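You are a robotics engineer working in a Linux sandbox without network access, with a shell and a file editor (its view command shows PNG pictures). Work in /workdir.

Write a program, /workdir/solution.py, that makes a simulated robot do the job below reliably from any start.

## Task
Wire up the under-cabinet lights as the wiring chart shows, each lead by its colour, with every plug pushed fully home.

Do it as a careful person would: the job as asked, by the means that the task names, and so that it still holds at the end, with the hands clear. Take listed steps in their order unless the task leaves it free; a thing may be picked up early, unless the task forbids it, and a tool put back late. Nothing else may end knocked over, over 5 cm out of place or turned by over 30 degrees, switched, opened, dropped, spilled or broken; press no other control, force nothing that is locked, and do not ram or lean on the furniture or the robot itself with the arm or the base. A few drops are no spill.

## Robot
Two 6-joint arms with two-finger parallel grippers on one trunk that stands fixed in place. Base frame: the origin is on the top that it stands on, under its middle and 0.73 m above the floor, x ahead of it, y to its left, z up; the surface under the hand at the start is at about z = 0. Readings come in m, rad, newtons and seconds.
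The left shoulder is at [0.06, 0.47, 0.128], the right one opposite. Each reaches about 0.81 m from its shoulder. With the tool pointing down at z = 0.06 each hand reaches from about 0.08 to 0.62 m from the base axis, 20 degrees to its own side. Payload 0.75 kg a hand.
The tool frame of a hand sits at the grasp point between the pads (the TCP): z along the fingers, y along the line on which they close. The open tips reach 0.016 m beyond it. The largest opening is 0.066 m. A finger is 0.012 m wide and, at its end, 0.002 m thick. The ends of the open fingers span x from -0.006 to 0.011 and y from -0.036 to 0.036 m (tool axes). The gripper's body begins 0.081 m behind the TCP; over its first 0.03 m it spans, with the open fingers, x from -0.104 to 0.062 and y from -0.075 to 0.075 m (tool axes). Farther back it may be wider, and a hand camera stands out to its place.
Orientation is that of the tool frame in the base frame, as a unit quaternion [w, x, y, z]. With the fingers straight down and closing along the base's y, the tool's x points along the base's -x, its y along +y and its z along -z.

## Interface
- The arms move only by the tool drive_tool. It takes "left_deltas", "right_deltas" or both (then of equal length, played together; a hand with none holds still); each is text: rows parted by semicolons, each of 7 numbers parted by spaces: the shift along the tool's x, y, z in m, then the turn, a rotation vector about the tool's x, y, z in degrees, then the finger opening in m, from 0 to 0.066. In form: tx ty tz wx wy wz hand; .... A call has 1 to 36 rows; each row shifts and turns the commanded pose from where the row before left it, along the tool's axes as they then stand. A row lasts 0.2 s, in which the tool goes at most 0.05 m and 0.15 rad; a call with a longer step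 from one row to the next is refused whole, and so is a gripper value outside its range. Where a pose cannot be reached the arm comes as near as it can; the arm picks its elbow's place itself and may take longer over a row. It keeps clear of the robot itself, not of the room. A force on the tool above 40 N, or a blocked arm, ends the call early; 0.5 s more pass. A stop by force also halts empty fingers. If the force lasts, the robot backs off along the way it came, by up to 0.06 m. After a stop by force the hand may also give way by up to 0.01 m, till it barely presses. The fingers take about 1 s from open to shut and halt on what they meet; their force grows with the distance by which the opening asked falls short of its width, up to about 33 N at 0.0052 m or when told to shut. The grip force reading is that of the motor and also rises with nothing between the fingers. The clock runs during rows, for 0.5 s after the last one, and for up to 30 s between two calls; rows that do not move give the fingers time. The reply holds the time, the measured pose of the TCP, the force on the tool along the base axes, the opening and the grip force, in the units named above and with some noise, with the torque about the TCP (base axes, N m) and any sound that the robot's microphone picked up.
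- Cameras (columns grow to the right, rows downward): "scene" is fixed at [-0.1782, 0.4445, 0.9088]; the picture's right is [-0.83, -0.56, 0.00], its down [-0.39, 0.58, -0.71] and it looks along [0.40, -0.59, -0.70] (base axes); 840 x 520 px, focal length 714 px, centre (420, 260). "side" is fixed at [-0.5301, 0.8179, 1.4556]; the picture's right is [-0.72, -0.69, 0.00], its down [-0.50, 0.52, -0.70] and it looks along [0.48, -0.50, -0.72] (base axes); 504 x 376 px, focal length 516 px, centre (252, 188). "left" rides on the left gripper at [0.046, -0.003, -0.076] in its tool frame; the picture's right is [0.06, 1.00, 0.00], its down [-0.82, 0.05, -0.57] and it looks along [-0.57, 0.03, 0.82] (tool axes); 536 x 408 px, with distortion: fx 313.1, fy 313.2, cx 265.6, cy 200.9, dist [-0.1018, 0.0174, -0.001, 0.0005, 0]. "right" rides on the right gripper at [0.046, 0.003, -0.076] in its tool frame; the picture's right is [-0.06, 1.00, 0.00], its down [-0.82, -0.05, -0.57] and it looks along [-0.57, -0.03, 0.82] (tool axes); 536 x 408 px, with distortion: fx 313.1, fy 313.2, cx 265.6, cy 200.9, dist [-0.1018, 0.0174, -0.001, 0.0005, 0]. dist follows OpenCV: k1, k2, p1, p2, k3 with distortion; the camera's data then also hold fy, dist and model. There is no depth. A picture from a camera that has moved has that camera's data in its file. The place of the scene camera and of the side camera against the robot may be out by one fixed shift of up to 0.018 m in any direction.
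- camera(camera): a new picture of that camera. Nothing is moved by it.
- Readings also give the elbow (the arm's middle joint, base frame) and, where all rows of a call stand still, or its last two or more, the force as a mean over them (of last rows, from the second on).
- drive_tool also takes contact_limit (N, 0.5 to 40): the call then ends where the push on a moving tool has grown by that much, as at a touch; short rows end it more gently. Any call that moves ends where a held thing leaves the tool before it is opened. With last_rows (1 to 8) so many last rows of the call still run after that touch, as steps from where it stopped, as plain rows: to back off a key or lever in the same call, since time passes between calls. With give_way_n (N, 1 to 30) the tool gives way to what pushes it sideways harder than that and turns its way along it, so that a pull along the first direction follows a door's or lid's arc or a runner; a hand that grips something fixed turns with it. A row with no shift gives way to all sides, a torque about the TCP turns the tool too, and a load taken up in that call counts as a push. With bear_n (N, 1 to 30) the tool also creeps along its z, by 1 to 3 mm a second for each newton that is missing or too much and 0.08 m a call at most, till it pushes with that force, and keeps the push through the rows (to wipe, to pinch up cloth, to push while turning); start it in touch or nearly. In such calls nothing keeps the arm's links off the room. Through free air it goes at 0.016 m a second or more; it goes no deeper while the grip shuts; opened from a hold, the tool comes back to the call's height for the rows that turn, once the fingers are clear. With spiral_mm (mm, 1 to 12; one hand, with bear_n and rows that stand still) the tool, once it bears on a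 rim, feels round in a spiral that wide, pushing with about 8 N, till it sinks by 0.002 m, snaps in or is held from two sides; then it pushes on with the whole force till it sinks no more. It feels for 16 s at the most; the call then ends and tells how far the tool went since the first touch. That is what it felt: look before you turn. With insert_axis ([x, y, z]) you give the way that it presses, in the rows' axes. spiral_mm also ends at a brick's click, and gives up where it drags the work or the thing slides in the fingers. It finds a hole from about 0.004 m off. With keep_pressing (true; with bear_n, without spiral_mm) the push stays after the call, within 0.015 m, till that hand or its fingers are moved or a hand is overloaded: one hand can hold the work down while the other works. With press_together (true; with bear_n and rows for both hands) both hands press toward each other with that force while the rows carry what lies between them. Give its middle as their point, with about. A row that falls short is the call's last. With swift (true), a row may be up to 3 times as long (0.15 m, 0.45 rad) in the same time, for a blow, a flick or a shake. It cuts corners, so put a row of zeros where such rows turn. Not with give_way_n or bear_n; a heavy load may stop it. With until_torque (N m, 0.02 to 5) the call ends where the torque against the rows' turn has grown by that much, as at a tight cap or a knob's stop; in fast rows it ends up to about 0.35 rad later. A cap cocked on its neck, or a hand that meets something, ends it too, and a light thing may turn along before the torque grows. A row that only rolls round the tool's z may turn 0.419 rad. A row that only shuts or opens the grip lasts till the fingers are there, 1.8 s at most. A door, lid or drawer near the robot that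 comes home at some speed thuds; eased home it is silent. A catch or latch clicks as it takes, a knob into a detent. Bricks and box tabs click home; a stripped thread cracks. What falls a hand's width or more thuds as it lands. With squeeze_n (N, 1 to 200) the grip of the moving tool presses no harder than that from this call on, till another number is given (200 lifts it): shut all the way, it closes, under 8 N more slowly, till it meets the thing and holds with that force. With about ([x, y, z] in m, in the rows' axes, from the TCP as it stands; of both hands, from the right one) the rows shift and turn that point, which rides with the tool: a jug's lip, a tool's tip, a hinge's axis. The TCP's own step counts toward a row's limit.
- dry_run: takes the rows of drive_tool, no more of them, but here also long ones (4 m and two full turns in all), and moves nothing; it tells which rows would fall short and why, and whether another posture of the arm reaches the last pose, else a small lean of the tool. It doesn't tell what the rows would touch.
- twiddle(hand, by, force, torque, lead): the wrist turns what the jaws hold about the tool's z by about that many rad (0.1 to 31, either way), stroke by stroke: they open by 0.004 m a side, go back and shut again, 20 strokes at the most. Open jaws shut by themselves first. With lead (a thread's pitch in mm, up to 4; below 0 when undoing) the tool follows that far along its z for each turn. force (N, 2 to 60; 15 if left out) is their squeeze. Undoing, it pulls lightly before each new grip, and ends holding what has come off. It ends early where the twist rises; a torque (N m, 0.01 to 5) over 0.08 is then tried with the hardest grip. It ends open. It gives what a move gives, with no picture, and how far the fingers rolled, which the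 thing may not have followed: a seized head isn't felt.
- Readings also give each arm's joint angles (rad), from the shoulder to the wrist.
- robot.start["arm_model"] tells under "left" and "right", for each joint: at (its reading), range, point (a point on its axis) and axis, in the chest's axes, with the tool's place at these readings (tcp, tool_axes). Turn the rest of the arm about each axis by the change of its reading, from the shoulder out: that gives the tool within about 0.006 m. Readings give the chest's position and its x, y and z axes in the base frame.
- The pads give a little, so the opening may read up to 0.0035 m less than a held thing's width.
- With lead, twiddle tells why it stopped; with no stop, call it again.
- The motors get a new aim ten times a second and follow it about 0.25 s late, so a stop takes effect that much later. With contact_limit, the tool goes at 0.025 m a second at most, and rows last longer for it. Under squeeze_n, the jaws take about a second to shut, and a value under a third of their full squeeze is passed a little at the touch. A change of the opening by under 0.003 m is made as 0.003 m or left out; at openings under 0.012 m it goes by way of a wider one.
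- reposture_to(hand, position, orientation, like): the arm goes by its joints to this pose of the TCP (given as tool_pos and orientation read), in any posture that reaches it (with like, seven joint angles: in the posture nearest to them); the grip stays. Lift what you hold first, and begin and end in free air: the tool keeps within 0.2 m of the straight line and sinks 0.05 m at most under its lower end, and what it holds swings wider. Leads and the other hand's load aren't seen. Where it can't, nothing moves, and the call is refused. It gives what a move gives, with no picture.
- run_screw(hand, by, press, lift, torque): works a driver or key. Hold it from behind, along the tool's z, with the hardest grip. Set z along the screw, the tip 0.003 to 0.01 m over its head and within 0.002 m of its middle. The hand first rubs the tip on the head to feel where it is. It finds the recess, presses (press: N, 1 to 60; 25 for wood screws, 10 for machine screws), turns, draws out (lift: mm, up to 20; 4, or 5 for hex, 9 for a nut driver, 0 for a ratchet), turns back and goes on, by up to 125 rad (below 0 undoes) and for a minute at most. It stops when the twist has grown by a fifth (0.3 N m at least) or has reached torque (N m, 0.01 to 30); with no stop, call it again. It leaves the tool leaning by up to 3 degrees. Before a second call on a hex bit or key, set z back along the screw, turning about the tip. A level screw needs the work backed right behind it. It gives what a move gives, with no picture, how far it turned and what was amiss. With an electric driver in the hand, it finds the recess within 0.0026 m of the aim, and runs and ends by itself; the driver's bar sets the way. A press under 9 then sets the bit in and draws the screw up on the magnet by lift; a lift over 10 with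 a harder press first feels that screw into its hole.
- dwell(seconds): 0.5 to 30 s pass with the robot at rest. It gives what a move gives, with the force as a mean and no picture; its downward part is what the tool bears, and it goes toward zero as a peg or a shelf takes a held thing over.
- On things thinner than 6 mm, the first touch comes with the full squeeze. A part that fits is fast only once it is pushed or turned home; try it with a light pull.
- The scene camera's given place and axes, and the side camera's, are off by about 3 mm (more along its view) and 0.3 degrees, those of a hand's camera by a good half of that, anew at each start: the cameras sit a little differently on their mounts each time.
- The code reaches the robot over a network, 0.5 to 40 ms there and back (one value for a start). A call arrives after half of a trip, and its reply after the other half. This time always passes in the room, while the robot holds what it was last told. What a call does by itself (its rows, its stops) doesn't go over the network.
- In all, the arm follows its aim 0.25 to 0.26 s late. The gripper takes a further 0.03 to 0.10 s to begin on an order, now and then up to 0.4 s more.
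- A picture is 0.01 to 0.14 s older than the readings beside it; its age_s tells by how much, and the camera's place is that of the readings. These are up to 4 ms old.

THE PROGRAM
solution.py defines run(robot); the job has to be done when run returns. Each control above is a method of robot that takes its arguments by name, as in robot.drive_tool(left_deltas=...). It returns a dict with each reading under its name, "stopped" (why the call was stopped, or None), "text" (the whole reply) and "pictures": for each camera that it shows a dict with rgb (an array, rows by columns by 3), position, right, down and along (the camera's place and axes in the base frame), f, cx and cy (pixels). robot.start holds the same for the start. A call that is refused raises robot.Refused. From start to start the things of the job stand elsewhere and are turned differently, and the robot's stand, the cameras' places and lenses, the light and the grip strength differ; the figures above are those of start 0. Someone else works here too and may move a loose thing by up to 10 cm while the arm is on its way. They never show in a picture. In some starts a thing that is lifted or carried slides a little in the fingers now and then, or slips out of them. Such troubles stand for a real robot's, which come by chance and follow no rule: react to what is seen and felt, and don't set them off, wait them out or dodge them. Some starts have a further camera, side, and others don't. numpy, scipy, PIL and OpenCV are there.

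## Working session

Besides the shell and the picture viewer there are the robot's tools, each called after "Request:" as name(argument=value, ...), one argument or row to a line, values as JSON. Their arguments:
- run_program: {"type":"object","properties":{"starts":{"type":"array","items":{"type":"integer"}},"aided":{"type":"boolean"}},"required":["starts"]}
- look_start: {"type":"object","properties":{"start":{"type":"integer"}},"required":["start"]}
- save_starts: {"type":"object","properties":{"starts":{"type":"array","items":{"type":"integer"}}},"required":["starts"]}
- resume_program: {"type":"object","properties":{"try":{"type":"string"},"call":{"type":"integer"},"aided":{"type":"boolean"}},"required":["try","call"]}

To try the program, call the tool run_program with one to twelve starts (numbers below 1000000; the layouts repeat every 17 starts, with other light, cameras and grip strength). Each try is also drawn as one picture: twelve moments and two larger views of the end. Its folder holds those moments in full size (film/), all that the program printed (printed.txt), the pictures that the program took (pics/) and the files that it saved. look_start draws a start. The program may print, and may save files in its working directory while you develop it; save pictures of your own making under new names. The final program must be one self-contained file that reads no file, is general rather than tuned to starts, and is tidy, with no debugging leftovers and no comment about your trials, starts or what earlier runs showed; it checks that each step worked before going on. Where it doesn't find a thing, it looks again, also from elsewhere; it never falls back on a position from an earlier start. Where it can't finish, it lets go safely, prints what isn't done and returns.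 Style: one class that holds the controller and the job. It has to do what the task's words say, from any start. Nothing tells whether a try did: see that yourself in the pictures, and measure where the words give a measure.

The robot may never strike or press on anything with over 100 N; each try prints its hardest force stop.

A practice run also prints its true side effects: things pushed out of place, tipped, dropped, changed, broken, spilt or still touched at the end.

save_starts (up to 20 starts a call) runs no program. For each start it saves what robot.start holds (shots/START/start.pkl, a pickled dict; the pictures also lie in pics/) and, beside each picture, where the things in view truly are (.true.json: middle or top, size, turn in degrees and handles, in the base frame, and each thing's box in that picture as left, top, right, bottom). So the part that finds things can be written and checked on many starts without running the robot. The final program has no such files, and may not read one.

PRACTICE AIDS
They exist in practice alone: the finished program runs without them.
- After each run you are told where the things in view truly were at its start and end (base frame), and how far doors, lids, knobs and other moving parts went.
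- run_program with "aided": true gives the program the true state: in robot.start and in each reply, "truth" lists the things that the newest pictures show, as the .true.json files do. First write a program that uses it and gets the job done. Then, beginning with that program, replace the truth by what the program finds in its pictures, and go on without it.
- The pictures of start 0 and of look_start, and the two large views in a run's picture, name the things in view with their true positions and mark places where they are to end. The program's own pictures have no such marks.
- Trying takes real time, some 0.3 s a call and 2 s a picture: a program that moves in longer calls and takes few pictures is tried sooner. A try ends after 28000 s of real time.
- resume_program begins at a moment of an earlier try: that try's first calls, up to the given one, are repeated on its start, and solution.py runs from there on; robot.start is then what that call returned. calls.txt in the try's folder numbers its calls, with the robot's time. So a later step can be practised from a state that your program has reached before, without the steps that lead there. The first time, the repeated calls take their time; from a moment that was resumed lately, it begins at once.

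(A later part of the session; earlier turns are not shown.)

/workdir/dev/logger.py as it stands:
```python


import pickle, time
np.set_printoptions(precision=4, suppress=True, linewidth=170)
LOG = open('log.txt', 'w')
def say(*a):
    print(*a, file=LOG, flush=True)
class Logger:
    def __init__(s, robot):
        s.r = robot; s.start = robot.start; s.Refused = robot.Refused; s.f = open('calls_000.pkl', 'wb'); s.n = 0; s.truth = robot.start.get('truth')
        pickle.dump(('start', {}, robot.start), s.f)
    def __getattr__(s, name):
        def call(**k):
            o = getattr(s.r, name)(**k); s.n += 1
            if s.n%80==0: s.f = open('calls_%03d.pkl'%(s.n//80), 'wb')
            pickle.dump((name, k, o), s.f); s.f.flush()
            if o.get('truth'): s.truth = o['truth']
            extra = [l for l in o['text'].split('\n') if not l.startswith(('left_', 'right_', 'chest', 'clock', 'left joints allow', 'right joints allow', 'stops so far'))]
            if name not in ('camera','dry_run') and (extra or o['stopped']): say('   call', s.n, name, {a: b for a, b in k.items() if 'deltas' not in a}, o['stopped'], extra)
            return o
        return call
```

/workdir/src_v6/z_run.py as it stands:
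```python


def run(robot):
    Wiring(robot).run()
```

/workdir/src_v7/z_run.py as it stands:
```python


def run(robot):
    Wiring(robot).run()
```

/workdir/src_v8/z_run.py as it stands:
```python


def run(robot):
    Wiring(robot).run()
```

```bash
cd /workdir && ls && cp -r src src_v9 && wc -l src/*.py && cat build.py && ls runs | tail -30
```

```text
build.py
cal1.py
cal2.py
cal3.py
dev
e1.py
e2.py
e3.py
e4.py
ed.py
explib.py
g0.py
k1.py
k2.py
k3.py
kin.py
lag.pkl
lay.pkl
lg.sh
lib.py
m2.py
maps.py
maps2.py
mont.py
near.pkl
ov.py
params.pkl
params2.pkl
pics
poses.pkl
pv.py
rail.py
rg.sh
runs
shots
solution.py
solution_v8_final.py
src
src_v1
src_v2
src_v3
src_v4
src_v5
src_v6
src_v7
src_v8
start0
t1.py
t10.py
t11.py
t12.py
t13.py
t14.py
t15.py
t16.py
t17.py
t18.py
t19.py
t2.py
t20.py
t21.py
t22.py
t23.py
t24.py
t25.py
t26.py
t27.py
t28.py
t29.py
t3.py
t30.py
t31.py
t32.py
t33.py
t34.py
t35.py
t36.py
t37.py
t38.py
t39.py
t4.py
t40.py
t41.py
t42.py
t43.py
t44.py
t45.py
t46.py
t47.py
t48.py
t49.py
t5.py
t50.py
t51.py
t52.py
t53.py
t54.py
t55.py
t56.py
t57.py
t58.py
t59.py
t6.py
t60.py
t61.py
t7.py
t8.py
t9.py
v
vis.py
vw.py
z.py
  277 src/a_geom.py
  337 src/b_vision.py
  187 src/b_wtable.py
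  367 src/c_control.py
  565 src/d_job.py
    4 src/z_run.py
 1737 total
import sys,glob
s=''.join(open(f).read() for f in sorted(glob.glob('src/[a-y]_*.py')))
if len(sys.argv)>1: s+=open('dev/logger.py').read()+open(sys.argv[1]).read()
else: s+=open('src/z_run.py').read()
open('solution.py','w').write(s); compile(s,'solution.py','exec')
019_start1005
019_start1006
019_start1007
019_start1008
019_start1009
019_start1010
019_start1011
019_start1012
019_start1013
019_start1018
020_start1009
020_start1013
021_start1013
021_start306
021_start307
021_start309
021_start312
021_start317
021_start318
021_start319
021_start320
021_start322
022_start1013
022_start306
022_start319
022_start320
022_start321
022_start327
022_start330
022_start333
```

```bash
cd /workdir && cat src/d_job.py
```

```text
    def survey(self):
        """Find the loose plugs, looking first where they were last seen."""
        wanted = {colour: len(self.free_sockets(colour)) for colour in CHART}
        stations, found, self.table = list(STATIONS), [], blank_map()
        while stations:
            sure = [plug for plug in found if plug.score > 0.65 or not self.failures_at(plug)
                    and any(old.colour == plug.colour and apart(old.pose, plug.pose) < 0.006 for old in self.loose)]
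            missing = [colour for colour in CHART if sum(plug.colour == colour for plug in sure) < wanted[colour]]
            if not missing:
                break
            clues = [old.pose[1, 3] for old in self.loose if old.colour in missing
                     and not any(apart(old.pose, plug.pose) < 0.02 for plug in sure)]
            here = self.tool(self.working)[1, 3]
            station = min(stations, key=lambda s: s[2] + 0.2 * abs(s[1] - here)
                          + min((abs(s[1] - y) for y in clues), default=0))
            stations.remove(station)
            table = self.look_down(station, 0.18)
            found = best_plugs(found + [plug for colour in missing for plug in find_plugs(table, colour)
                                        if gap_to(plug.pose[None, :3, 3], self.fixtures()) > MARGIN], wanted)
        self.loose = found

    def look_closely(self, plug):
        """See a plug from straight above, and what lies beside it."""
        for shift in ((0, 0), (-0.025, 0.025), (-0.025, -0.025)):
            table = self.look_down(plug.pose[:2, 3] + shift, 0.11)
            near = [other for other in find_plugs(table, plug.colour) if apart(other.pose, plug.pose) < 0.025]
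            if near:
                best = max(near, key=lambda other: other.score)
                if best.score > plug.score - 0.1 or apart(best.pose, plug.pose) < 0.005:
                    plug.pose, plug.clutter = best.pose, best.clutter
                    return
        raise RuntimeError("the %s plug is no longer where it was" % plug.colour)

    def follow_cable(self, plug, length):
        """Trace a plug's cable for that length, looking along it as far as is needed."""
        cable = []
        for _ in range(5):
            traced = trace_cable(self.table.leads[plug.colour], plug.pose, length)
            if cable and len(traced) <= len(cable):
                break
            cable = traced or [plug.pose]
            self.look_down(cable[-1][:2, 3], 0.13)
        return traced

    # ------------------------------------------------------------ planning

    def free_sockets(self, colour):
        return [socket for socket in CHART[colour] if socket not in self.filled]

    def loose_plugs(self, colour):
        """The loose plugs of a lead that are known, the left one first."""
        return sorted((plug for plug in self.loose if plug.colour == colour), key=lambda plug: -plug.pose[1, 3])

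    def failures_at(self, plug):
        return sum(apart(plug.pose, failure) < 0.02 for failure in self.failures)

    def strain(self, arm, tool):
        """A cost that grows as a pose, or the way to it, nears the end of the arm's reach."""
        room = min(self.room(arm, self.joints_for(arm, each)) for each in (tool, withdrawn(tool, 0.07)))
        return 4 * max(0.3 - room, 0) if room > 0.04 else np.inf

    def nearness(self, frame):
        """A cost that grows as a place nears the foot of an arm, where the hand has no room."""
        shoulders = apply(self.base(self.working.state), [arm.chain.shoulder for arm in self.arms.values()])
        return 15 * max(0.19 - np.linalg.norm(shoulders[:, :2] - frame[:2, 3], axis=1).min(), 0)

    def fixtures(self):
        """The boxes of what stands round the leads, the robot's own feet included."""
        places = [np.zeros(2)] + [arm.chain.shoulder[:2] for arm in self.arms.values()]
        feet = [apply(self.base(self.working.state), [*place, 0]) for place in places]
        return [*SURROUNDINGS, *(part[:2] for part in RAIL_PARTS),
                *(foot + [(-half, -half, 0), (half, half, top)]
                  for foot in feet for half, top in ((0.1, 0.02), (0.07, 0.3)))]

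    def way_for(self, thing, target, grasps, arm_costs):
        """The best arm and grasp to take a thing to a pose; it has no arm if there is no way."""
        boxes = self.fixtures() + [plug_box(socket) for socket in self.filled if apart(seated(socket), target) > 0.001]
        best = Record(cost=np.inf, crowding=np.inf, arm=None)
        hanging = any(abs(SOCKETS[socket][1] - thing.pose[1, 3]) < 0.035 for socket in self.filled)
        for name, option in product(arm_costs, grasps):
            arm, (beside, blocked) = self.arms[name], thing.clutter[option.along]
            over = option.high and not (hanging and thing.pose[0, 3] > -0.1)
            crowding = 12 * blocked + (3 if over else 12) * beside + 0.6 * option.high
            cost = option.cost + crowding + arm_costs[name] + 0.5 * (arm is not self.working)
            if cost >= best.cost or not arm.usable:
                continue
            ends = astride(thing.pose, option.hold), target @ option.hold
            cost += sum(self.strain(arm, end) for end in ends)
            if cost < best.cost and all(gap_to(apply(withdrawn(end, by), HAND), boxes) > MARGIN
                                        for end, by in product(ends, (0, 0.03, 0.06))):
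                best = Record(cost=cost, crowding=crowding, arm=arm, hold=option.hold, start=ends[0], end=ends[1])
        return best

    def way_to_socket(self, plug, socket, arms=("right", "left")):
        """An arm pushes the better, the less it has to reach sideways; one that has failed comes later."""
        aside = {name: SOCKETS[socket][1] - apply(self.base(self.arms[name].state), self.arms[name].chain.shoulder)[1]
                 for name in arms}
        return self.way_for(plug, seated(socket), PLUG_GRASPS, {
            name: 10 * max(abs(aside[name]) - 0.35, 0) + self.pushes[socket].count(name) for name in arms})

    def free_spots(self, plugs, length):
        """Places to lay one plug, or both plugs of a lead, with that much cable behind; each with its cost."""
        colour, width = plugs[0].colour, 0.025 * len(plugs)
        here = np.mean([plug.pose[1, 3] for plug in plugs])
        bound_for = np.mean([SOCKETS[socket][1] for socket in self.free_sockets(colour)])
        others = cv2.GaussianBlur(np.maximum(self.table.taken - self.table.leads[colour], 0), (0, 0), 3)
        earlier = self.order()[:self.order().index(colour)]
        for x, y, yaw in product(np.arange(-0.1, -0.24, -0.018), np.arange(-0.28, 0.37, 0.02), (0, -25, 25)):
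            spot = lying(x, y, yaw)
            yield (4 * abs(x + 0.1) + 2 * abs(y - here) + 4 * abs(y - bound_for) + abs(yaw) / 100
                   + 25 * cover(others, spot, (-0.04, 0.03), (-width, width))
                   + 15 * cover(others, spot, (-length, -0.04), (-width, width))
                   + sum(apart(spot, other.pose) < width + 0.015 for other in self.loose if other.colour != colour)
                   + sum(2 * in_loop(place, lead, 0.035) for lead in earlier
                         for place in apply(spot, [(0, width - 0.025, 0), (0, 0.025 - width, 0)]))), spot

    def cable_grips(self, plug, cable, ideal):
        """The best places to pinch a plug's cable, about that far along it."""
        others = np.maximum(self.table.taken - self.table.leads[plug.colour], 0)
        grips = []
        for index, frame in list(enumerate(cable))[2::2]:
            length = TIP[0] + STRIDE * (index + 1)
            around = (max(cover(self.table.taken, frame, (-0.009, 0.009), (side * 0.006, side * 0.018))
                          for side in (1, -1)), cover(others, frame, (-0.009, 0.009), (-0.006, 0.006)))
            grip = Record(pose=frame, length=length, clutter={0: around})
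            grip.cost = 25 * abs(length - ideal) + 12 * sum(around) + self.nearness(frame) + 2 * self.failures_at(grip)
            if abs(length - ideal) < 0.05:
                grips.append(grip)
        return sorted(grips, key=lambda grip: grip.cost)[:6]

    def shift_options(self, plugs, cable, ideal):
        """Grips on a cable, each with where to lay it and the two places where its plugs hang from it; by cost."""
        colour = plugs[0].colour
        middle = np.mean([plug.pose[:3, 3] for plug in plugs], axis=0)
        anchors = [seated(socket)[:3, 3] for socket in CHART[colour] if socket in self.filled]
        options = []
        for grip, (cost, spot) in product(self.cable_grips(plugs[0], cable, ideal), self.free_spots(plugs, ideal)):
            rest = LEAD_LENGTH[colour] - grip.length
            longer = max(grip.length, rest) if len(plugs) == 2 else grip.length
            side = np.sign(np.cross(middle - grip.pose[:3, 3], plugs[0].pose[:3, 3] - middle)[2])
            target = spot @ pose(turn("z", 90 * side), (0.008 - longer, 0, 0))
            tops = np.array([(min(middle[0], -0.06), middle[1], 0), apply(spot, [0.06, 0, 0])]) + [0, 0, longer + 0.05]
            for anchor in anchors:
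                tops[0] = tethered(tops[0], anchor, 0.85 * rest)
            if all(np.linalg.norm([tops[1], target[:3, 3]] - anchor, axis=1).max() < 0.85 * rest for anchor in anchors):
                cost += grip.cost + self.nearness(target) + abs(heading(inv(grip.pose) @ target)) / 150
                options.append(Record(cost=cost, grip=grip, target=target, tops=tops))
        return sorted(options, key=lambda option: option.cost)

    def way_to_shift(self, plugs, cable, ideal):
        """How to pinch a cable, peel it off the table till its plugs hang, and lay it down again; or None."""
        for option in self.shift_options(plugs, cable, ideal)[:150]:
            way = self.way_for(option.grip, option.target, CABLE_GRASPS, dict.fromkeys(self.arms, 0))
            if way.cost >= way.crowding + 2.5:
                continue
            way.up = [raised(way.start, 0.03), *(self.leaned(way.arm, pose(end[:3, :3], top), top)
                                                 for end, top in zip((way.start, way.end), option.tops))]
            if any(tool is None for tool in way.up) or not passes([*way.up, raised(way.end, 0.03)], self.fixtures()):
                continue
            if way.arm is not self.working or self.within_reach(
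                    way.arm, withdrawn(way.start, 0.04), raised(way.start, -0.002), *way.up, way.end):
                return way
        return None

    def order(self):
        """The leads in the order in which they are to be plugged in."""
        def rank(colour):
            setbacks = self.setbacks[colour] // 4 + (not self.loose_plugs(colour))
            return bool(self.free_sockets(colour)), setbacks, len(self.free_sockets(colour)), ORDER.index(colour)

        return sorted(CHART, key=rank)

    def choose(self):
        """The loose plug to take next, and its socket; a plug is not taken past its twin."""
        for colour in self.order():
            plugs = self.loose_plugs(colour)
            if len(plugs) == 2:
                options = [(apart(plug.pose, seated(socket)) + 0.1 * self.failures_at(plug) + self.nearness(plug.pose)
                            + 10 * max(0.05 - side * (SOCKETS[socket][1] - twin.pose[1, 3]), 0), plug, socket)
                           for plug, twin, socket, side in zip(plugs, plugs[::-1], CHART[colour], (1, -1))]
            else:
                options = [(apart(plug.pose, seated(socket)), plug, socket)
                           for plug, socket in product(plugs, self.free_sockets(colour))]
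            if options:
                return min(options, key=lambda option: option[0])[1:]
        return None, None

    def hidden_plug(self):
        """A loose plug that is out of sight, placed by its cable."""
        for colour in sorted(CHART, key=lambda colour: self.setbacks[colour]):
            twins = [seated(socket) for socket in CHART[colour] if socket in self.filled]
            if len(twins) < 2:
                end = cable_end(self.table.leads[colour], (twins or [lying(-0.2, 0, 0)])[0], 0.5 - 0.2 * len(twins))
                if end is not None:
                    return Record(colour=colour, pose=end)
        raise RuntimeError("no loose plug is in view")

    def in_the_way(self, plug, socket):
        """The colour of a loose lead that has to move before this plug goes in, if there is one.

        That is a lead over which this one would come to hang, or this one, if it is trapped or would be dragged."""
        wired = [lead for lead in CHART if not self.free_sockets(lead)]
        for other in sorted(self.loose, key=lambda other: (other.colour == plug.colour, other.pose[1, 3])):
            if other.colour != plug.colour:
                must_move = in_loop(other.pose[:2, 3], plug.colour, 0.025)
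            else:
                must_move = (any(in_loop(other.pose[:2, 3], lead, -0.01) for lead in wired)
                             or other is not plug and apart(other.pose, seated(socket)) > LEAD_LENGTH[plug.colour])
            if must_move and len(self.free_sockets(other.colour)) == 2 and self.shifts[other.colour, plug.colour] < 2:
                self.shifts[other.colour, plug.colour] += 1
                return other.colour
        return None

    # ------------------------------------------------------------ handling a lead

    def feel_down(self, arm, tool, lowest):
        """Lower the hand toward a pose on the table, till it touches or is only that high over the pose."""
        self.move(arm, raised(tool, 0.0135), step=0.002)
        free = arm.force[2]
        for height in np.arange(0.012, lowest - 0.001, -0.0015):
            self.move(arm, raised(tool, height), free=False)
            if arm.force[2] > free + 6:
                break
        if arm.force[2] > free + 12:
            self.move(arm, raised(tool, height + 0.001), free=False)

    def pinch_cable(self, arm, tool):
        """Feel down to the table astride a cable, and shut the fingers on it."""
        self.travel(arm, withdrawn(tool, 0.04), 0.03)
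        for lowest in (-0.0045, -0.0075):
            self.settle(arm, raised(tool, 0.019), 0.003)
            self.feel_down(arm, tool, lowest)
            if not self.grip(arm, 0) and arm.gap > CABLE_GAP:
                return
            self.move(arm, raised(tool, 0.025), step=0.008)
            self.grip(arm, 0.03)
        raise RuntimeError("the fingers have missed the cable")

    def shift_clear(self, *plugs):
        """Lift a plug to a free place by its cable, or both by the lead's middle; tells whether there was a way."""
        ideal = LEAD_LENGTH[plugs[0].colour] / 2 if len(plugs) == 2 else 0.06
        ways = (self.way_to_shift(ends, self.follow_cable(ends[0], ideal + 0.05), ideal)
                for ends in permutations(plugs))
        way = next(filter(None, ways), None)
        if way is None:
            return False
        arm, end = self.use(way.arm.name), way.start
< truncated lines 249-269 >
...YING_SPREAD, (20, 14, 10, 6, 4, 2))
            propped = fit_plug(view, seen, plug.colour, PROPPED_SPREAD, (12, 8, 5, 3, 2), PROPPED)
            if propped.share > 0.7 and propped.merit > result.merit + 3:
                result = propped
        if result.share < 0.45 or result.support < 25:
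            raise RuntimeError("the %s plug is not under the hand" % plug.colour)
        plug.pose = plug.pose @ twist(result.state)
        ray = plug.pose[:3, 3] - view.pose[:3, 3]
        plug.pose = shifted(plug.pose, ray / ray[2] * max(-0.001 - apply(plug.pose, PLUG_PARTS[0])[:, 2].min(), 0))

    def close_on(self, arm, plug, hold):
        """Shut the fingers on a plug and nothing else, and note where it must then sit in them."""
        self.grip(arm, 0)
        if arm.gap < PLUG_GAP:
            raise RuntimeError("the fingers have missed the %s plug" % plug.colour)
        self.widths.append(arm.gap)
        if arm.gap > min(np.median(self.widths) + 0.00035, WIDE_GAP):
            raise RuntimeError("the fingers hold more than the %s plug" % plug.colour)
        miss = untwist(hold @ inv(self.tool(arm)) @ upright(plug.pose)) * [1, 0, 1, 0, 1, 0]
        arm.held = Record(colour=plug.colour, gripped=inv(hold) @ twist(miss), pose=inv(hold) @ twist(miss))

    def pick(self, arm, plug, socket, way):
        """Take a loose plug from the sides, and lift it."""
        self.travel(arm, withdrawn(way.start, 0.045), 0.04)
        self.measure_lying(arm, plug, True)
        way = self.way_to_socket(plug, socket, [arm.name])
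        if way.arm is None:
            raise RuntimeError("the %s plug cannot be reached" % plug.colour)
        for _ in range(3):
            self.move(arm, withdrawn(astride(plug.pose, way.hold), 0.02), opening=NARROW, step=0.01)
            self.measure_lying(arm, plug, False)
            if np.linalg.norm((withdrawn(astride(plug.pose, way.hold), 0.02) - self.tool(arm))[:3, 3]) < 0.003:
                break
        self.settle(arm, astride(plug.pose, way.hold), 0.002)
        self.close_on(arm, plug, way.hold)
        tip = apply(plug.pose, TIP)
        if any(abs(SOCKETS[other][1] - tip[1]) < 0.03 for other in self.filled) and tip[0] > -0.045:
            self.move(arm, shifted(self.tool(arm), [-0.045 - tip[0], 0, 0.004]), step=0.01, free=False)
        self.move(arm, withdrawn(self.tool(arm), 0.035), step=0.01)
        self.look_at_held(arm)

    def look_at_held(self, arm):
        """Check that the plug is still well in the fingers, and see where it is."""
        if arm.gap < PLUG_GAP:
            raise RuntimeError("the %s plug has slipped out of the fingers" % arm.held.colour)
        self.look(arm)
        if arm.gap > WIDE_GAP or not 3 < np.degrees(np.arcsin(arm.held.pose[2, 0])) < 50:
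            raise RuntimeError("the %s plug has turned in the fingers" % arm.held.colour)

    def carry(self, arm, target):
        """Take the held plug forward and then along the rail, to above the target; tells whether it got there."""
        plug = self.tool(arm) @ arm.held.pose
        ahead = pose(target[:3, :3], (max(plug[0, 3], target[0, 3]), plug[1, 3], 0))
        start, corner, end = (pose(each[:3, :3], (min(each[0, 3], -0.055), each[1, 3], 0.055)) @ inv(arm.held.pose)
                              for each in (plug, ahead, target))
        if self.strain(arm, corner) == 0 and passes([start, corner, end], SURROUNDINGS):
            return self.haul(arm, start, corner, end)
        return self.haul(arm, start, end)

    def release(self, arm):
        arm.held = None
        self.grip(arm, float(np.clip(arm.gap + 0.013, NARROW, OPEN)))
        self.move(arm, withdrawn(self.tool(arm), 0.045), step=0.012)

    def tip(self, arm, socket):
        """Where the held plug's pin ends, from the socket's mouth."""
        return apply(self.tool(arm) @ arm.held.pose, TIP) - SOCKETS[socket]

    def holding(self, arm, socket, depth, aside):
        """The hand's pose with the held plug's pin that deep in the socket."""
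        return shifted(seated(socket, depth), np.r_[0, aside]) @ inv(arm.held.pose)

    def pressing(self, arm, tool, force):
        """The command with which the hand, at that pose, slides on and pushes straight toward the rail."""
        pin = apply(arm.held.pose, TIP)
        joints = self.joints_for(arm, tool)
        lag = arm.sag + FRICTION * np.sign(self.joints_for(arm, shifted(tool, (0.002, 0, 0))) - joints)
        lever = jacobian(lambda at: apply(self.base(arm.state) @ forward(arm.chain, at + arm.state[OFFSET]), pin),
                         joints)[0]
        strain = force * lever / STIFFNESS
        while True:
            command = forward(arm.chain, joints + lag + strain)
            if np.linalg.norm((command - arm.read)[:3, 3]) < REACH_BEYOND or np.abs(strain).max() < 0.001:
                return command
            strain[np.abs(strain).argmax()] *= 0.97

    def line_up(self, arm, socket, aside):
        """Bring the pin to just before the socket's mouth; tells whether it is there."""
        for depth, tolerance in ((-0.02, 0.01), (-0.009, 0.003), (-0.003, 0.0012)):
            for _ in range(6):
                self.move(arm, self.holding(arm, socket, depth, aside), step=-0.7 * depth + 0.002)
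                self.look_at_held(arm)
                miss = np.linalg.norm(self.tip(arm, socket)[1:] - aside)
                if miss < tolerance:
                    break
        return miss < 0.004

    def note_snap(self, arm):
        """A snap was heard: the held plug has gone home."""
        for socket in CHART[arm.held.colour]:
            if np.linalg.norm(self.tip(arm, socket)) < 0.025:
                for known in (self.filled, self.snapped, self.home):
                    known.add(socket)

    def note_empty(self, socket):
        for known in (self.filled, self.snapped, self.home):
            known.discard(socket)
        self.pushes[socket].clear()

    def push(self, arm, socket, aside=(0, 0)):
        """Push harder and harder, rocking the plug, till it has missed, or once more after it has snapped home."""
        trim = np.zeros(3)
        for force in range(4, 34, 3):
            snapped = socket in self.home
            tool = self.holding(arm, socket, min(self.tip(arm, socket)[0] + 0.001, PIN_LENGTH), aside)
            stopped = self.drive(arm, [self.pressing(arm, swung(tool, SOCKETS[socket], trim + rock), force)
                                       for rock in ROCKING])
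            if snapped or stopped or arm.gap < PLUG_GAP:
                break
            self.look(arm)
            tip = self.tip(arm, socket)
            if socket not in self.filled and (np.linalg.norm(tip[1:]) > 0.0045 or tip[0] < 0.003 and force >= 7):
                break
            if force >= 7:
                self.filled.add(socket)
            trim = np.clip(trim - 0.6 * untwist(self.tool(arm) @ arm.held.pose)[3:], -0.06, 0.06)
        if not stopped:
            self.drive(arm, [self.pressing(arm, self.tool(arm), less) for less in np.linspace(force, -2, 8)[1:]])

    def plug_in(self, arm, socket):
        """Try the held plug in its socket, a little to the sides too, till its pin goes in."""
        for aside in 0.0012 * np.array([(0, 0), (0, 0), (0, 1), (0, -1), (1, 0), (-1, 0)]):
            if self.line_up(arm, socket, aside):
                self.move(arm, self.holding(arm, socket, 0.004, aside), step=0.002, free=False)
                self.look_at_held(arm)
                self.push(arm, socket, aside)
                if socket in self.filled:
                    return
            self.move(arm, shifted(self.tool(arm), [-0.045 - self.tip(arm, socket)[0], 0, 0]), step=0.006, free=False)
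            self.look_at_held(arm)
        raise RuntimeError("the pin does not find the socket '%s'" % socket)

    def check_socket(self, arm, socket):
        """Note what a new picture shows of a socket; gives the pose of the plug in it, if one is seen."""
        view = self.look(arm)
        seen = inv(view.pose)
        result = fit_plug(view, seen @ seated(socket), LEAD_FOR[socket], SEATED_SPREAD, (6, 4, 2),
                          [np.r_[short, np.zeros(5)] for short in (0, -0.003, -0.006)])
        if result.share < 0.9 and match_socket(view, seen, SOCKETS[socket], 4) is not None:
            self.note_empty(socket)
            return None
        if result.share < 0.6 or result.support < 40:
            return None
        if result.state[0] > -0.0007 and (socket in self.snapped or len(self.pushes[socket]) > 2):
            self.home.add(socket)
        elif result.state[0] < (-0.002 if result.share > 0.9 else -0.0035):
            self.home.discard(socket)
        return seated(socket) @ twist(result.state)

    def press_home(self, socket):
        """Take a new grip on a plug that is part of the way in, and push it again."""
        plug = Record(colour=LEAD_FOR[socket], pose=seated(socket, 0.006), clutter=NO_CLUTTER)
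        way = self.way_to_socket(plug, socket)
        self.pushes[socket].append(way.arm and way.arm.name)
        if way.arm is None:
            raise RuntimeError("the plug in '%s' cannot be reached" % socket)
        arm = self.use(way.arm.name)
        self.travel(arm, withdrawn(way.start, 0.045), NARROW)
        for by in (0.02, 0.02, 0):
            measured = self.check_socket(arm, socket)
            if socket in self.home or socket not in self.filled:
                return
            plug.pose = plug.pose if measured is None else measured
            self.settle(arm, withdrawn(astride(plug.pose, way.hold), by), 0.002)
        try:
            self.close_on(arm, plug, way.hold)
        finally:
            if arm.gap < PLUG_GAP and measured is None:
                self.note_empty(socket)
        self.look(arm)
        self.push(arm, socket)
        self.release(arm)
        self.check_socket(arm, socket)

    def put_down(self, arm):
        """Lay the held plug on a free spot near where it is."""
        plug = self.tool(arm) @ arm.held.pose
        if plug[0, 3] > -0.045:
            self.move(arm, shifted(self.tool(arm), [-0.05 - plug[0, 3], 0, 0]), step=0.006, free=False)
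        spots = [lying(min(plug[0, 3], -0.085) - back, plug[1, 3] + side, heading(plug))
                 for back, side in product((0, 0.025, 0.05), (0, -0.025, 0.025))]
        self.carry(arm, min(spots, key=lambda spot: apart(spot, plug)
                            + cover(self.table.taken, spot, (-0.03, 0.025), (-0.02, 0.02))))
        plug = self.tool(arm) @ arm.held.pose
        spot = lying(*plug[:2, 3], heading(plug))
        self.failures.append(spot)
        for height in (0.015, 0.003):
            self.move(arm, raised(spot, height) @ inv(arm.held.pose), step=0.01, free=height > 0.01)

    def let_go(self):
        """Put down what the working hand holds, unless it is in a socket, and lift the hand clear."""
        arm = self.working
        if arm.opening >= NARROW:
            return
        try:
            self.grip(arm, 0)
            if (arm.held and arm.gap > PLUG_GAP
                    and all(np.abs(self.tip(arm, socket) - [0.008, 0, 0]).max() > 0.005 for socket in self.filled)):
                self.put_down(arm)
        finally:
            self.release(arm)

    # ------------------------------------------------------------ the job

    def wire_one(self):
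        """Take one loose plug to its socket, or clear the way for that."""
        self.survey()
        plug, socket = self.choose()
        if plug is None:
            plug = self.hidden_plug()
            self.setbacks[plug.colour] += 1
            if not self.shift_clear(plug):
                raise RuntimeError("a hidden plug cannot be lifted out")
            return
        obstacle = self.in_the_way(plug, socket)
        if obstacle and self.shift_clear(*self.loose_plugs(obstacle)):
            return
        setbacks = self.setbacks[plug.colour]
        self.setbacks[plug.colour] += 1
        self.failures.append(plug.pose)
        self.look_closely(plug)
        way = self.way_to_socket(plug, socket)
        shift_first = setbacks % 2 == 0 if way.crowding > CROWDED else setbacks % 3 == 2
        if shift_first or way.arm is None:
            plugs = self.loose_plugs(plug.colour)
            if len(plugs) == 2 and self.shift_clear(*plugs) or self.shift_clear(plug):
                return
        if way.arm is None:
            raise RuntimeError("the %s plug cannot be reached" % plug.colour)
        arm = self.use(way.arm.name)
        self.pick(arm, plug, socket, way)
        if not self.carry(arm, seated(socket)):
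            raise RuntimeError("the %s lead has caught on something" % plug.colour)
        self.plug_in(arm, socket)
        self.failures.pop()
        self.setbacks[plug.colour] = 0
        self.loose = [other for other in self.loose if other is not plug]
        self.pushes[socket].append(arm.name)
        self.release(arm)
        self.check_socket(arm, socket)

    def inspect(self):
        """Look at every plug in the rail once more."""
        self.tugged = False
        for socket in [socket for socket in SOCKETS if socket in self.filled]:
            plug = Record(pose=seated(socket), clutter=NO_CLUTTER)
            way = self.way_for(plug, plug.pose, PLUG_GRASPS, {name: 5 * (name != "right") for name in self.arms})
            if way.arm:
                self.travel(self.use(way.arm.name), withdrawn(way.start, 0.06), OPEN)
                self.check_socket(way.arm, socket)

    def next_step(self):
        """Do the next thing that is needed; tells whether the job is done."""
        self.let_go()
        if self.tugged:
            self.inspect()
        short = min(self.filled - self.home, key=lambda socket: (len(self.pushes[socket]), socket), default=None)
        if short and (len(self.pushes[short]) < 4 or len(self.filled) == len(SOCKETS)):
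            self.press_home(short)
        elif len(self.filled) < len(SOCKETS):
            self.wire_one()
        else:
            self.inspect()
            return len(self.home) == len(SOCKETS)
        return False

    def attempt(self, step):
        """Run a step, and report the trouble if it meets any."""
        try:
            return step()
        except (RuntimeError, self.robot.Refused) as trouble:
            print("Trouble:", trouble)
            return False

    def run(self):
        try:
            if any(self.attempt(self.find_rail) for _ in range(3)):
                for _ in range(MOST_STEPS):
                    if self.attempt(self.next_step):
                        break
        finally:
            self.attempt(self.let_go)
            self.attempt(lambda: self.park(self.working))
            for socket in SOCKETS:
                if socket not in self.home:
                    print("Not done: the %s lead is %s '%s'." % (
                        LEAD_FOR[socket], "not fully home in" if socket in self.filled else "not plugged into", socket))
```

```bash
cd /workdir && cat src/c_control.py
```

```text
# ---------------------------------------------------------------- the controller and the job

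# An arm's calibration: the base's x, y, z and yaw in the rail's frame, the joints' fixed
# offsets, the camera's error on its mount and the joints' play, which changes as they move.
BASE, OFFSET, MOUNT, PLAY = slice(0, 4), slice(4, 10), slice(10, 16), slice(16, 22)
SPREAD = np.r_[0.02, 0.02, 0.002, np.radians([2.0, 0.7, 0.7, 0.7, 3.5, 3.5, 3.5]),
               0.002, 0.002, 0.002, np.radians([0.25] * 3), np.radians([0.3] * 6)]
# Errors in the base's place from which the first search for the rail sets out.
MISPLACED = np.pad(list(product((0, -0.025, 0.025), repeat=2)), ((0, 0), (0, len(SPREAD) - 2)))

# How far a plug may be from where it is expected: flat on the table, propped up by a cable, in the
# fingers and in its socket; and the poses from which to search for a propped or a slipped one.
LYING_SPREAD = np.r_[0.008, 0.008, 0.0012, np.radians([3.0, 3.0, 8.0])]
PROPPED_SPREAD = np.r_[0.006, 0.006, 0.012, np.radians([25.0, 20.0, 8.0])]
HELD_SPREAD = np.r_[0.003, 0.001, 0.002, np.radians([0.7, 3.0, 0.7])]
SEATED_SPREAD = np.r_[0.004, 0.001, 0.0005, np.radians([2.0, 1.5, 3.0])]
PROPPED = [np.array([0, 0, z, roll, pitch, 0])
           for z, roll, pitch in product((0, 0.005, 0.011, 0.018, 0.026), (0, -0.5, 0.5), (0, -0.35, 0.35))]
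SLIPPED = [np.array([x, 0, z, 0, pitch, 0])
           for x, z, pitch in product((0, -0.004, 0.004), (0, -0.004, 0.004), (0, -0.15, 0.15, -0.3, 0.3))]
# A carried lead has caught when the arm's soft first joint trails by so many rad, or at this force.
SNAG_LAG, SNAG_FORCE = 0.04, 28
# Where to look for loose plugs: x, y and how late to try the place.
STATIONS = ([(-0.19, y, 0.0) for y in np.linspace(-0.27, 0.33, 5)]
            + [(-0.11, y, 0.5) for y in (-0.28, -0.195, -0.045, 0.105, 0.255)]
            + [(-0.27, y, 0.8) for y in np.linspace(-0.1, 0.33, 4)] + [(-0.17, 0.41, 2.0)])
# Grasps of a plug, low or clear of a cable on the table, and grasps of a cable; each with its cost.
PLUG_GRASPS = [Record(hold=grasp(tilt, along, 0.0045 if high else 0.001), along=along, high=high,
                      cost=abs(tilt - 25) / 25 + 40 * abs(along - PLACES[0]))
               for tilt, along, high in product((25, 20, 30, 15, 35, 10, 40), PLACES, (False, True))]
CABLE_GRASPS = [Record(hold=pose(turn("z", flip + skew)) @ grasp(tilt, 0, 0), along=0, high=False,
                       cost=abs(tilt) / 30 + abs(skew) / 40)
                for tilt, skew, flip in product((0, 15, -15, 30), (0, 25, -25), (0, 180))]
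# The cost of clutter from which a plug is first lifted clear.
CROWDED = 1.6
# The long leads go in first, so that they are not dragged across the short ones once these hang from the rail.
ORDER = ["red", "yellow", "blue", "black", "white"]
MOST_STEPS, MOST_ROWS = 80, 36
# The farthest that a command may lie beyond the hand before the arm counts as blocked.
REACH_BEYOND = 0.057
# Turns about the pin, in rad, that keep a plug from jamming.
ROCKING = np.radians(1.8) * np.repeat([(0, 0, 0), (0, 0, 1), (0, 0, -1), (0, 1, 0), (0, -1, 0), (0, 0, 0)], 2, axis=0)


class Wiring:
    def __init__(self, robot):
        self.robot = robot
        self.now = robot.start
        self.arms = {name: self.make_arm(name) for name in ("right", "left")}
        self.working = self.arms["right"]
        self.filled, self.snapped, self.home = set(), set(), set()
        self.pushes = {socket: [] for socket in SOCKETS}
        self.setbacks, self.shifts = Counter(), Counter()
        self.tugged = False
        self.loose = []
        self.failures = []
        self.widths = [0.0109]
        self.table = blank_map()

    # ------------------------------------------------------------ the arms

    def make_arm(self, name):
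        start = self.robot.start
        arm = Record(name=name, opening=OPEN, sag=np.zeros(6), calibrated=False, usable=True, adrift=False, held=None,
                     chain=make_chain(start["arm_model"][name], np.array(start["chest position"])),
                     state=np.zeros(len(SPREAD)), covariance=np.diag(SPREAD ** 2))
        self.take_readings(arm)
        arm.command, arm.joints_at_look = arm.read, arm.joints
        view = make_view(start["pictures"][name])
        arm.mount = inv(arm.read) @ view.given
        arm.rest = tool_pose((0.32, np.sign(arm.chain.shoulder[1]) * 0.42, 0.3), 0, 0)
        self.measure_fingers(arm, view)
        arm.prior = arm.state, arm.covariance, arm.fingers_known
        return arm

    def take_readings(self, arm):
        w, x, y, z = self.now[arm.name + "_orientation"]
        arm.read = pose(Rotation.from_quat([x, y, z, w]).as_matrix(), self.now[arm.name + "_tool_pos"])
        arm.joints = np.array(self.now[arm.name + "_joint angles"])[JOINTS]
        arm.force = np.array(self.now[arm.name + "_force"])
        arm.gap = self.now[arm.name + "_opening"]

    @staticmethod
    def base(state):
        return twist(np.r_[state[:3], 0, 0, state[3]])

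    def tool(self, arm, state=None):
        """Where the hand truly is."""
        state = arm.state if state is None else state
        return (self.base(state) @ forward(arm.chain, arm.joints + state[OFFSET] + state[PLAY])
                @ inv(forward(arm.chain, arm.joints)) @ arm.read)

    def mount(self, arm, state=None):
        return arm.mount @ twist((arm.state if state is None else state)[MOUNT])

    def joints_for(self, arm, tool):
        """The joint readings at which the hand is truly at that pose."""
        return (backward(arm.chain, inv(self.base(arm.state)) @ tool)
                - arm.state[OFFSET] - arm.state[PLAY])

    @staticmethod
    def room(arm, joints):
        """How far the joints are from their stops, a straight elbow and a straight wrist."""
        low, high = arm.chain.range.T
        return min((joints - low).min(), (high - joints).min(), joints[2] - 0.3, joints[4] - 0.2)

    def leaned(self, arm, tool, pivot):
        """A pose, leaning about a point toward the shoulder no more than reach demands; None if that fails."""
        axis = unit(np.cross(pivot - apply(self.base(arm.state), arm.chain.shoulder), [0, 0, 1]))
        for lean in np.radians(np.arange(0, 46, 5)):
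            if self.room(arm, self.joints_for(arm, swung(tool, pivot, lean * axis))) > 0.15:
                return swung(tool, pivot, lean * axis)
        return None

    @staticmethod
    def deltas(arm, path):
        """The rows that take the arm's command along the path."""
        steps = [untwist(inv(start) @ goal) for start, goal in zip([arm.command] + path, path)]
        rows = [" ".join("%.6f" % v for v in (*step[:3], *np.degrees(step[3:]), arm.opening)) for step in steps]
        return {arm.name + "_deltas": ";".join(rows)}

    def drive(self, arm, path, opening=None):
        """Command the poses of the path, one a row; gives why it was stopped, if it was."""
        arm.opening = arm.opening if opening is None else opening
        path = [row for start, goal in zip([arm.command] + path, path) for row in self.route(arm, start, goal, 0.048)]
        for first in range(0, len(path), MOST_ROWS):
            part = path[first:first + MOST_ROWS]
            self.now = self.robot.drive_tool(**self.deltas(arm, part))
            self.take_readings(arm)
            arm.command = part[-1]
            if "snap" in self.now["text"] and arm.held:
                self.note_snap(arm)
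            if self.now["stopped"] or "out of reach" in self.now["text"]:
                arm.command, arm.adrift, self.tugged = arm.read, True, True
                return self.now["stopped"] or "the hand cannot get there"
        return None

    def restate_command(self, arm):
        """After a stop the commanded pose is only roughly known; give it anew, as a whole pose."""
        arm.adrift = False
        x, y, z, w = Rotation.from_matrix(arm.command[:3, :3]).as_quat().tolist()
        self.now = self.robot.reposture_to(hand=arm.name, position=arm.command[:3, 3].tolist(),
                                           orientation=[w, x, y, z], like=list(self.now[arm.name + "_joint angles"]))
        self.take_readings(arm)

    def within_reach(self, arm, *tools):
        """Ask the robot whether the hand can go through these poses without meeting its body."""
        path = self.path_through(arm, tools, 0.04)[1:]
        rows = self.deltas(arm, path[::-(len(path) // MOST_ROWS + 1)][::-1])
        return "fall short" not in self.robot.dry_run(**rows)["text"]

    def route(self, arm, start, goal, step=0.04):
        """Rows from one commanded pose to another: straight if the arm allows, else by its joints."""
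        limits = step, min(6 * step, 0.13)
        change = untwist(inv(start) @ goal)
        count = int((np.linalg.norm(change.reshape(2, 3), axis=1) / limits).max()) + 1
        if count == 1:
            return [goal]
        path = [start @ twist(change * k / count) for k in range(count + 1)]
        joints = np.array([backward(arm.chain, target) for target in path])
        if (np.abs(np.diff(joints, axis=0)).max() < 0.3
                and all(self.room(arm, between) > -0.08 for between in joints[1:-1])):
            return path[1:]
        while True:
            path = [start] + [forward(arm.chain, between)
                              for between in np.linspace(joints[0], joints[-1], count + 1)[1:-1]] + [goal]
            steps = np.array([untwist(inv(a) @ b) for a, b in zip(path, path[1:])])
            if (np.linalg.norm(steps.reshape(-1, 2, 3), axis=2) <= limits).all():
                return path[1:]
            count += 1

    def path_through(self, arm, tools, step):
        """The poses, as the joints will read them, from the present one through the given ones."""
        path = [arm.read]
        for tool in tools:
            path += self.route(arm, path[-1], forward(arm.chain, self.joints_for(arm, tool)), step)
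        return path

    def follow(self, arm, path, opening=None, free=True):
        """Go along a path, each joint's command leading it by what its sag and friction take."""
        path = path[1:-1] + self.route(arm, path[-2], path[-1], 0.012)
        passed = backward(arm.chain, arm.read)
        sides = np.clip((backward(arm.chain, arm.command) - passed - arm.sag) / FRICTION, -1, 1)
        commands = []
        for target in path:
            joints = backward(arm.chain, target)
            moving = np.abs(joints - passed) > 0.001
            sides, passed = np.where(moving, np.sign(joints - passed), sides), np.where(moving, joints, passed)
            commands.append(forward(arm.chain, joints + arm.sag + sides * FRICTION))
        stopped = self.drive(arm, commands + commands[-1:], opening)
        if stopped:
            raise RuntimeError(stopped)
        if free:
            short = np.clip(joints - backward(arm.chain, arm.read), -0.015, 0.015)
            arm.sag = np.clip(arm.sag + 0.6 * short, -0.035, 0.035)

    def move(self, arm, *tools, opening=None, step=0.04, free=True):
        self.follow(arm, self.path_through(arm, tools, step), opening, free)

    def settle(self, arm, tool, tolerance):
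        """Move gently to a pose, and again while the hand is off it by more than the tolerance."""
        for _ in range(3):
            self.move(arm, tool, step=0.008)
            if np.linalg.norm((self.tool(arm) - tool)[:3, 3]) < tolerance:
                break

    def haul(self, arm, *tools):
        """Move a held lead in short stretches, giving way if it catches; tells whether it got there."""
        path = self.path_through(arm, tools, 0.02 if self.filled else 0.035)
        for stretch in range(1, len(path)):
            self.follow(arm, [arm.read, path[stretch]])
            if arm.gap < CABLE_GAP:
                raise RuntimeError("the lead has slipped out of the fingers")
            lag = backward(arm.chain, arm.command) - arm.joints
            if abs(lag[0]) > SNAG_LAG or np.linalg.norm(arm.force) > SNAG_FORCE:
                arm.sag[0], self.tugged = 0, True
                self.follow(arm, [arm.read, path[max(stretch - 3, 0)]], free=False)
                return False
        return True

    def grip(self, arm, opening):
        return self.drive(arm, [arm.command] * 2, opening)

    def travel(self, arm, goal, opening=None):
        """Take the empty hand to a pose, high enough to pass over the devices and the leads."""
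        if arm.adrift and self.tool(arm)[2, 3] > 0.055:
            # A cable that has caught round a finger falls off when the hand opens at rest.
            self.grip(arm, OPEN)
        ends = [withdrawn(tool, 0.09 - tool[2, 3]) for tool in (self.tool(arm), goal) if tool[2, 3] < 0.08]
        self.move(arm, *ends, goal, opening=opening)
        if arm.adrift and goal[2, 3] > 0.1:
            self.restate_command(arm)

    def park(self, arm):
        self.travel(arm, self.base(arm.state) @ arm.rest, OPEN)

    def use(self, name):
        """Make an arm the working one, with the other out of its way."""
        arm = self.arms[name]
        if self.working is not arm:
            self.park(self.working)
            self.working = arm
            self.park(arm)
        if not arm.calibrated and not self.calibrate(arm, self.arms["right"].state[BASE]):
            arm.usable = False
            self.use("right")
            raise RuntimeError("the %s hand's camera does not see the rail" % name)
        return arm

    # ------------------------------------------------------------ looking

    def find_rail(self):
        """Find the rail in the fixed cameras' pictures, or else from the right hand."""
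        arm = self.working
        self.park(self.arms["left"])
        pictures = [picture for name, picture in self.robot.start["pictures"].items() if name not in self.arms]
        for y in (-0.2, -0.05, -0.35, None):
            found = [find_rail_on_table(make_view(picture)) for picture in pictures]
            for rail, _ in sorted(found, key=lambda result: abs(heading(result[0])) / 100 - result[1]):
                if self.calibrate(arm, np.r_[inv(rail)[:3, 3], -np.radians(heading(rail))]):
                    self.arms["left"].state[BASE] = arm.state[BASE]
                    return True
            if y is not None:
                self.move(arm, self.base(arm.state) @ tool_pose((0.28, y, 0.3), 0, 5))
                pictures = [self.robot.camera(camera=arm.name)["pictures"][arm.name]]
        raise RuntimeError("the rail with the sockets is not in view")

    def calibrate(self, arm, base):
        """Look at the rail from three places; tells whether all three pictures agree on where it is."""
        first, second, close = (-0.1, 0.14, 0.03) if arm.name == "right" else (0.33, 0.24, 0.26)
        far = [tool_pose((-0.11, y, 0.2), 0, 20) for y in (first, second)]
        for places in (far, far[::-1]):
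            state, arm.covariance, arm.fingers_known = arm.prior
            arm.state, arm.calibrated = np.r_[base, state[BASE.stop:]], False
            if all(self.sees_rail(arm, place) for place in (*places, tool_pose((-0.07, close, 0.11), 0, 35))):
                return True
        return False

    def sees_rail(self, arm, place):
        if self.room(arm, self.joints_for(arm, place)) < 0:
            return False
        self.move(arm, place, opening=OPEN)
        return self.look(arm).located

    def measure_fingers(self, arm, view):
        """Learn from the fingers' edges how the camera sits on the hand."""
        result = fit(view, lambda state: inv(self.mount(arm, state)), arm.state, arm.covariance,
                     lambda seen, reach: match_fingers(view, seen, reach, arm.gap), (24, 12, 6, 4, 3), [arm.state])
        arm.fingers_known = result.share > 0.75
        if arm.fingers_known:
            arm.state, arm.covariance = result.state, result.covariance

    def look(self, arm):
        """A picture from the hand; what it shows of the rail corrects the arm's calibration."""
        view = make_view(self.robot.camera(camera=arm.name)["pictures"][arm.name])
        arm.read = view.given @ inv(arm.mount)
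        if not arm.fingers_known:
            self.measure_fingers(arm, view)
        if arm.held:
            self.measure_held(arm, view)
        fingers = view.hidden = finger_mask(view, self.mount(arm), arm.gap, 3 if arm.fingers_known else 20)
        kept = np.ones(len(SPREAD))
        kept[PLAY] = 0.9 * np.exp(-np.abs(arm.joints - arm.joints_at_look).max() / 0.2)
        arm.joints_at_look = arm.joints
        arm.state = kept * arm.state
        arm.covariance = np.outer(kept, kept) * arm.covariance + np.diag((1 - kept ** 2) * SPREAD ** 2)

        def model(state):
            return inv(self.tool(arm, state) @ self.mount(arm, state))

        def matcher(seen, reach):
            return match_rail(view, seen, reach, [name for name in SOCKETS if name not in self.filled])

        for socket in self.filled:
            hide_plug(view, model(arm.state) @ seated(socket), 3)
        if arm.held:
            hide_plug(view, inv(self.mount(arm)) @ arm.held.pose, 2)
        starts, reaches = [arm.state], (8, 4, 2)
        if not arm.calibrated:
            starts = [state_for(model, aim_at_rail(view, model(guess)), guess, arm.covariance)
                      for guess in arm.state + MISPLACED]
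            reaches = (14, 10, 8, 6, 4, 2)
        result = fit(view, model, arm.state, arm.covariance, matcher, reaches, starts)
        view.located = result.share > (0.35 if arm.calibrated else 0.6) and result.support > 12 and result.surprise < 7
        if view.located:
            arm.state, arm.covariance, arm.calibrated = result.state, result.covariance, True
        view.pose, view.hidden = inv(model(arm.state)), fingers
        return view

    def measure_held(self, arm, view):
        """See how the plug sits in the fingers; a poor match leaves what is known as it is."""
        held = arm.held
        searches = [([untwist(inv(held.gripped) @ held.pose)], HELD_SPREAD, (8, 5, 3, 2), 22),
                    (SLIPPED, 2 * HELD_SPREAD, (8, 5, 3, 2), 38)]
        if held.colour == "black":
            # It is as dark as the fingers and the devices, so it is searched for only against the table.
            view.hidden = finger_mask(view, self.mount(arm), arm.gap, 0)
            if apply(self.tool(arm) @ held.pose, TIP)[0] > -0.04:
                searches = [(searches[0][0], HELD_SPREAD, (5, 3, 2), 22)]
        for starts, spread, reaches, least in searches:
            result = fit_plug(view, inv(self.mount(arm)) @ held.gripped, held.colour, spread, reaches, starts)
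            if result.share > 0.78 and result.support > least or result.support > 80 and starts is SLIPPED:
                held.pose = held.gripped @ twist(result.state)
                return

    def look_down(self, spot, distance):
        """Map the table round a spot from above, with whichever hand gets there."""
        for arm in (self.working, *self.arms.values()):
            if arm.usable and self.viewpoint(arm, spot, distance) is not None:
                self.use(arm.name)
                self.travel(arm, self.viewpoint(arm, spot, distance), OPEN)
                break
        view = self.look(self.working)
        for socket in self.filled:
            hide_plug(view, inv(view.pose) @ seated(socket), 2)
        table = table_map(view)
        merge(self.table, table)
        return table

    def viewpoint(self, arm, spot, distance):
        """A pose from which the hand looks down on a spot of the table."""
        spot = np.r_[np.clip(spot[:2], (-0.33, -0.28), (-0.06, 0.42)), 0.0]
        outward = spot[:2] - apply(self.base(arm.state), arm.chain.shoulder)[:2]
        spot[:2] += unit(outward) * max(0.22 - np.linalg.norm(outward), 0)
        return self.leaned(arm, tool_pose(spot + [0, 0, distance], 0, -10), spot)
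```

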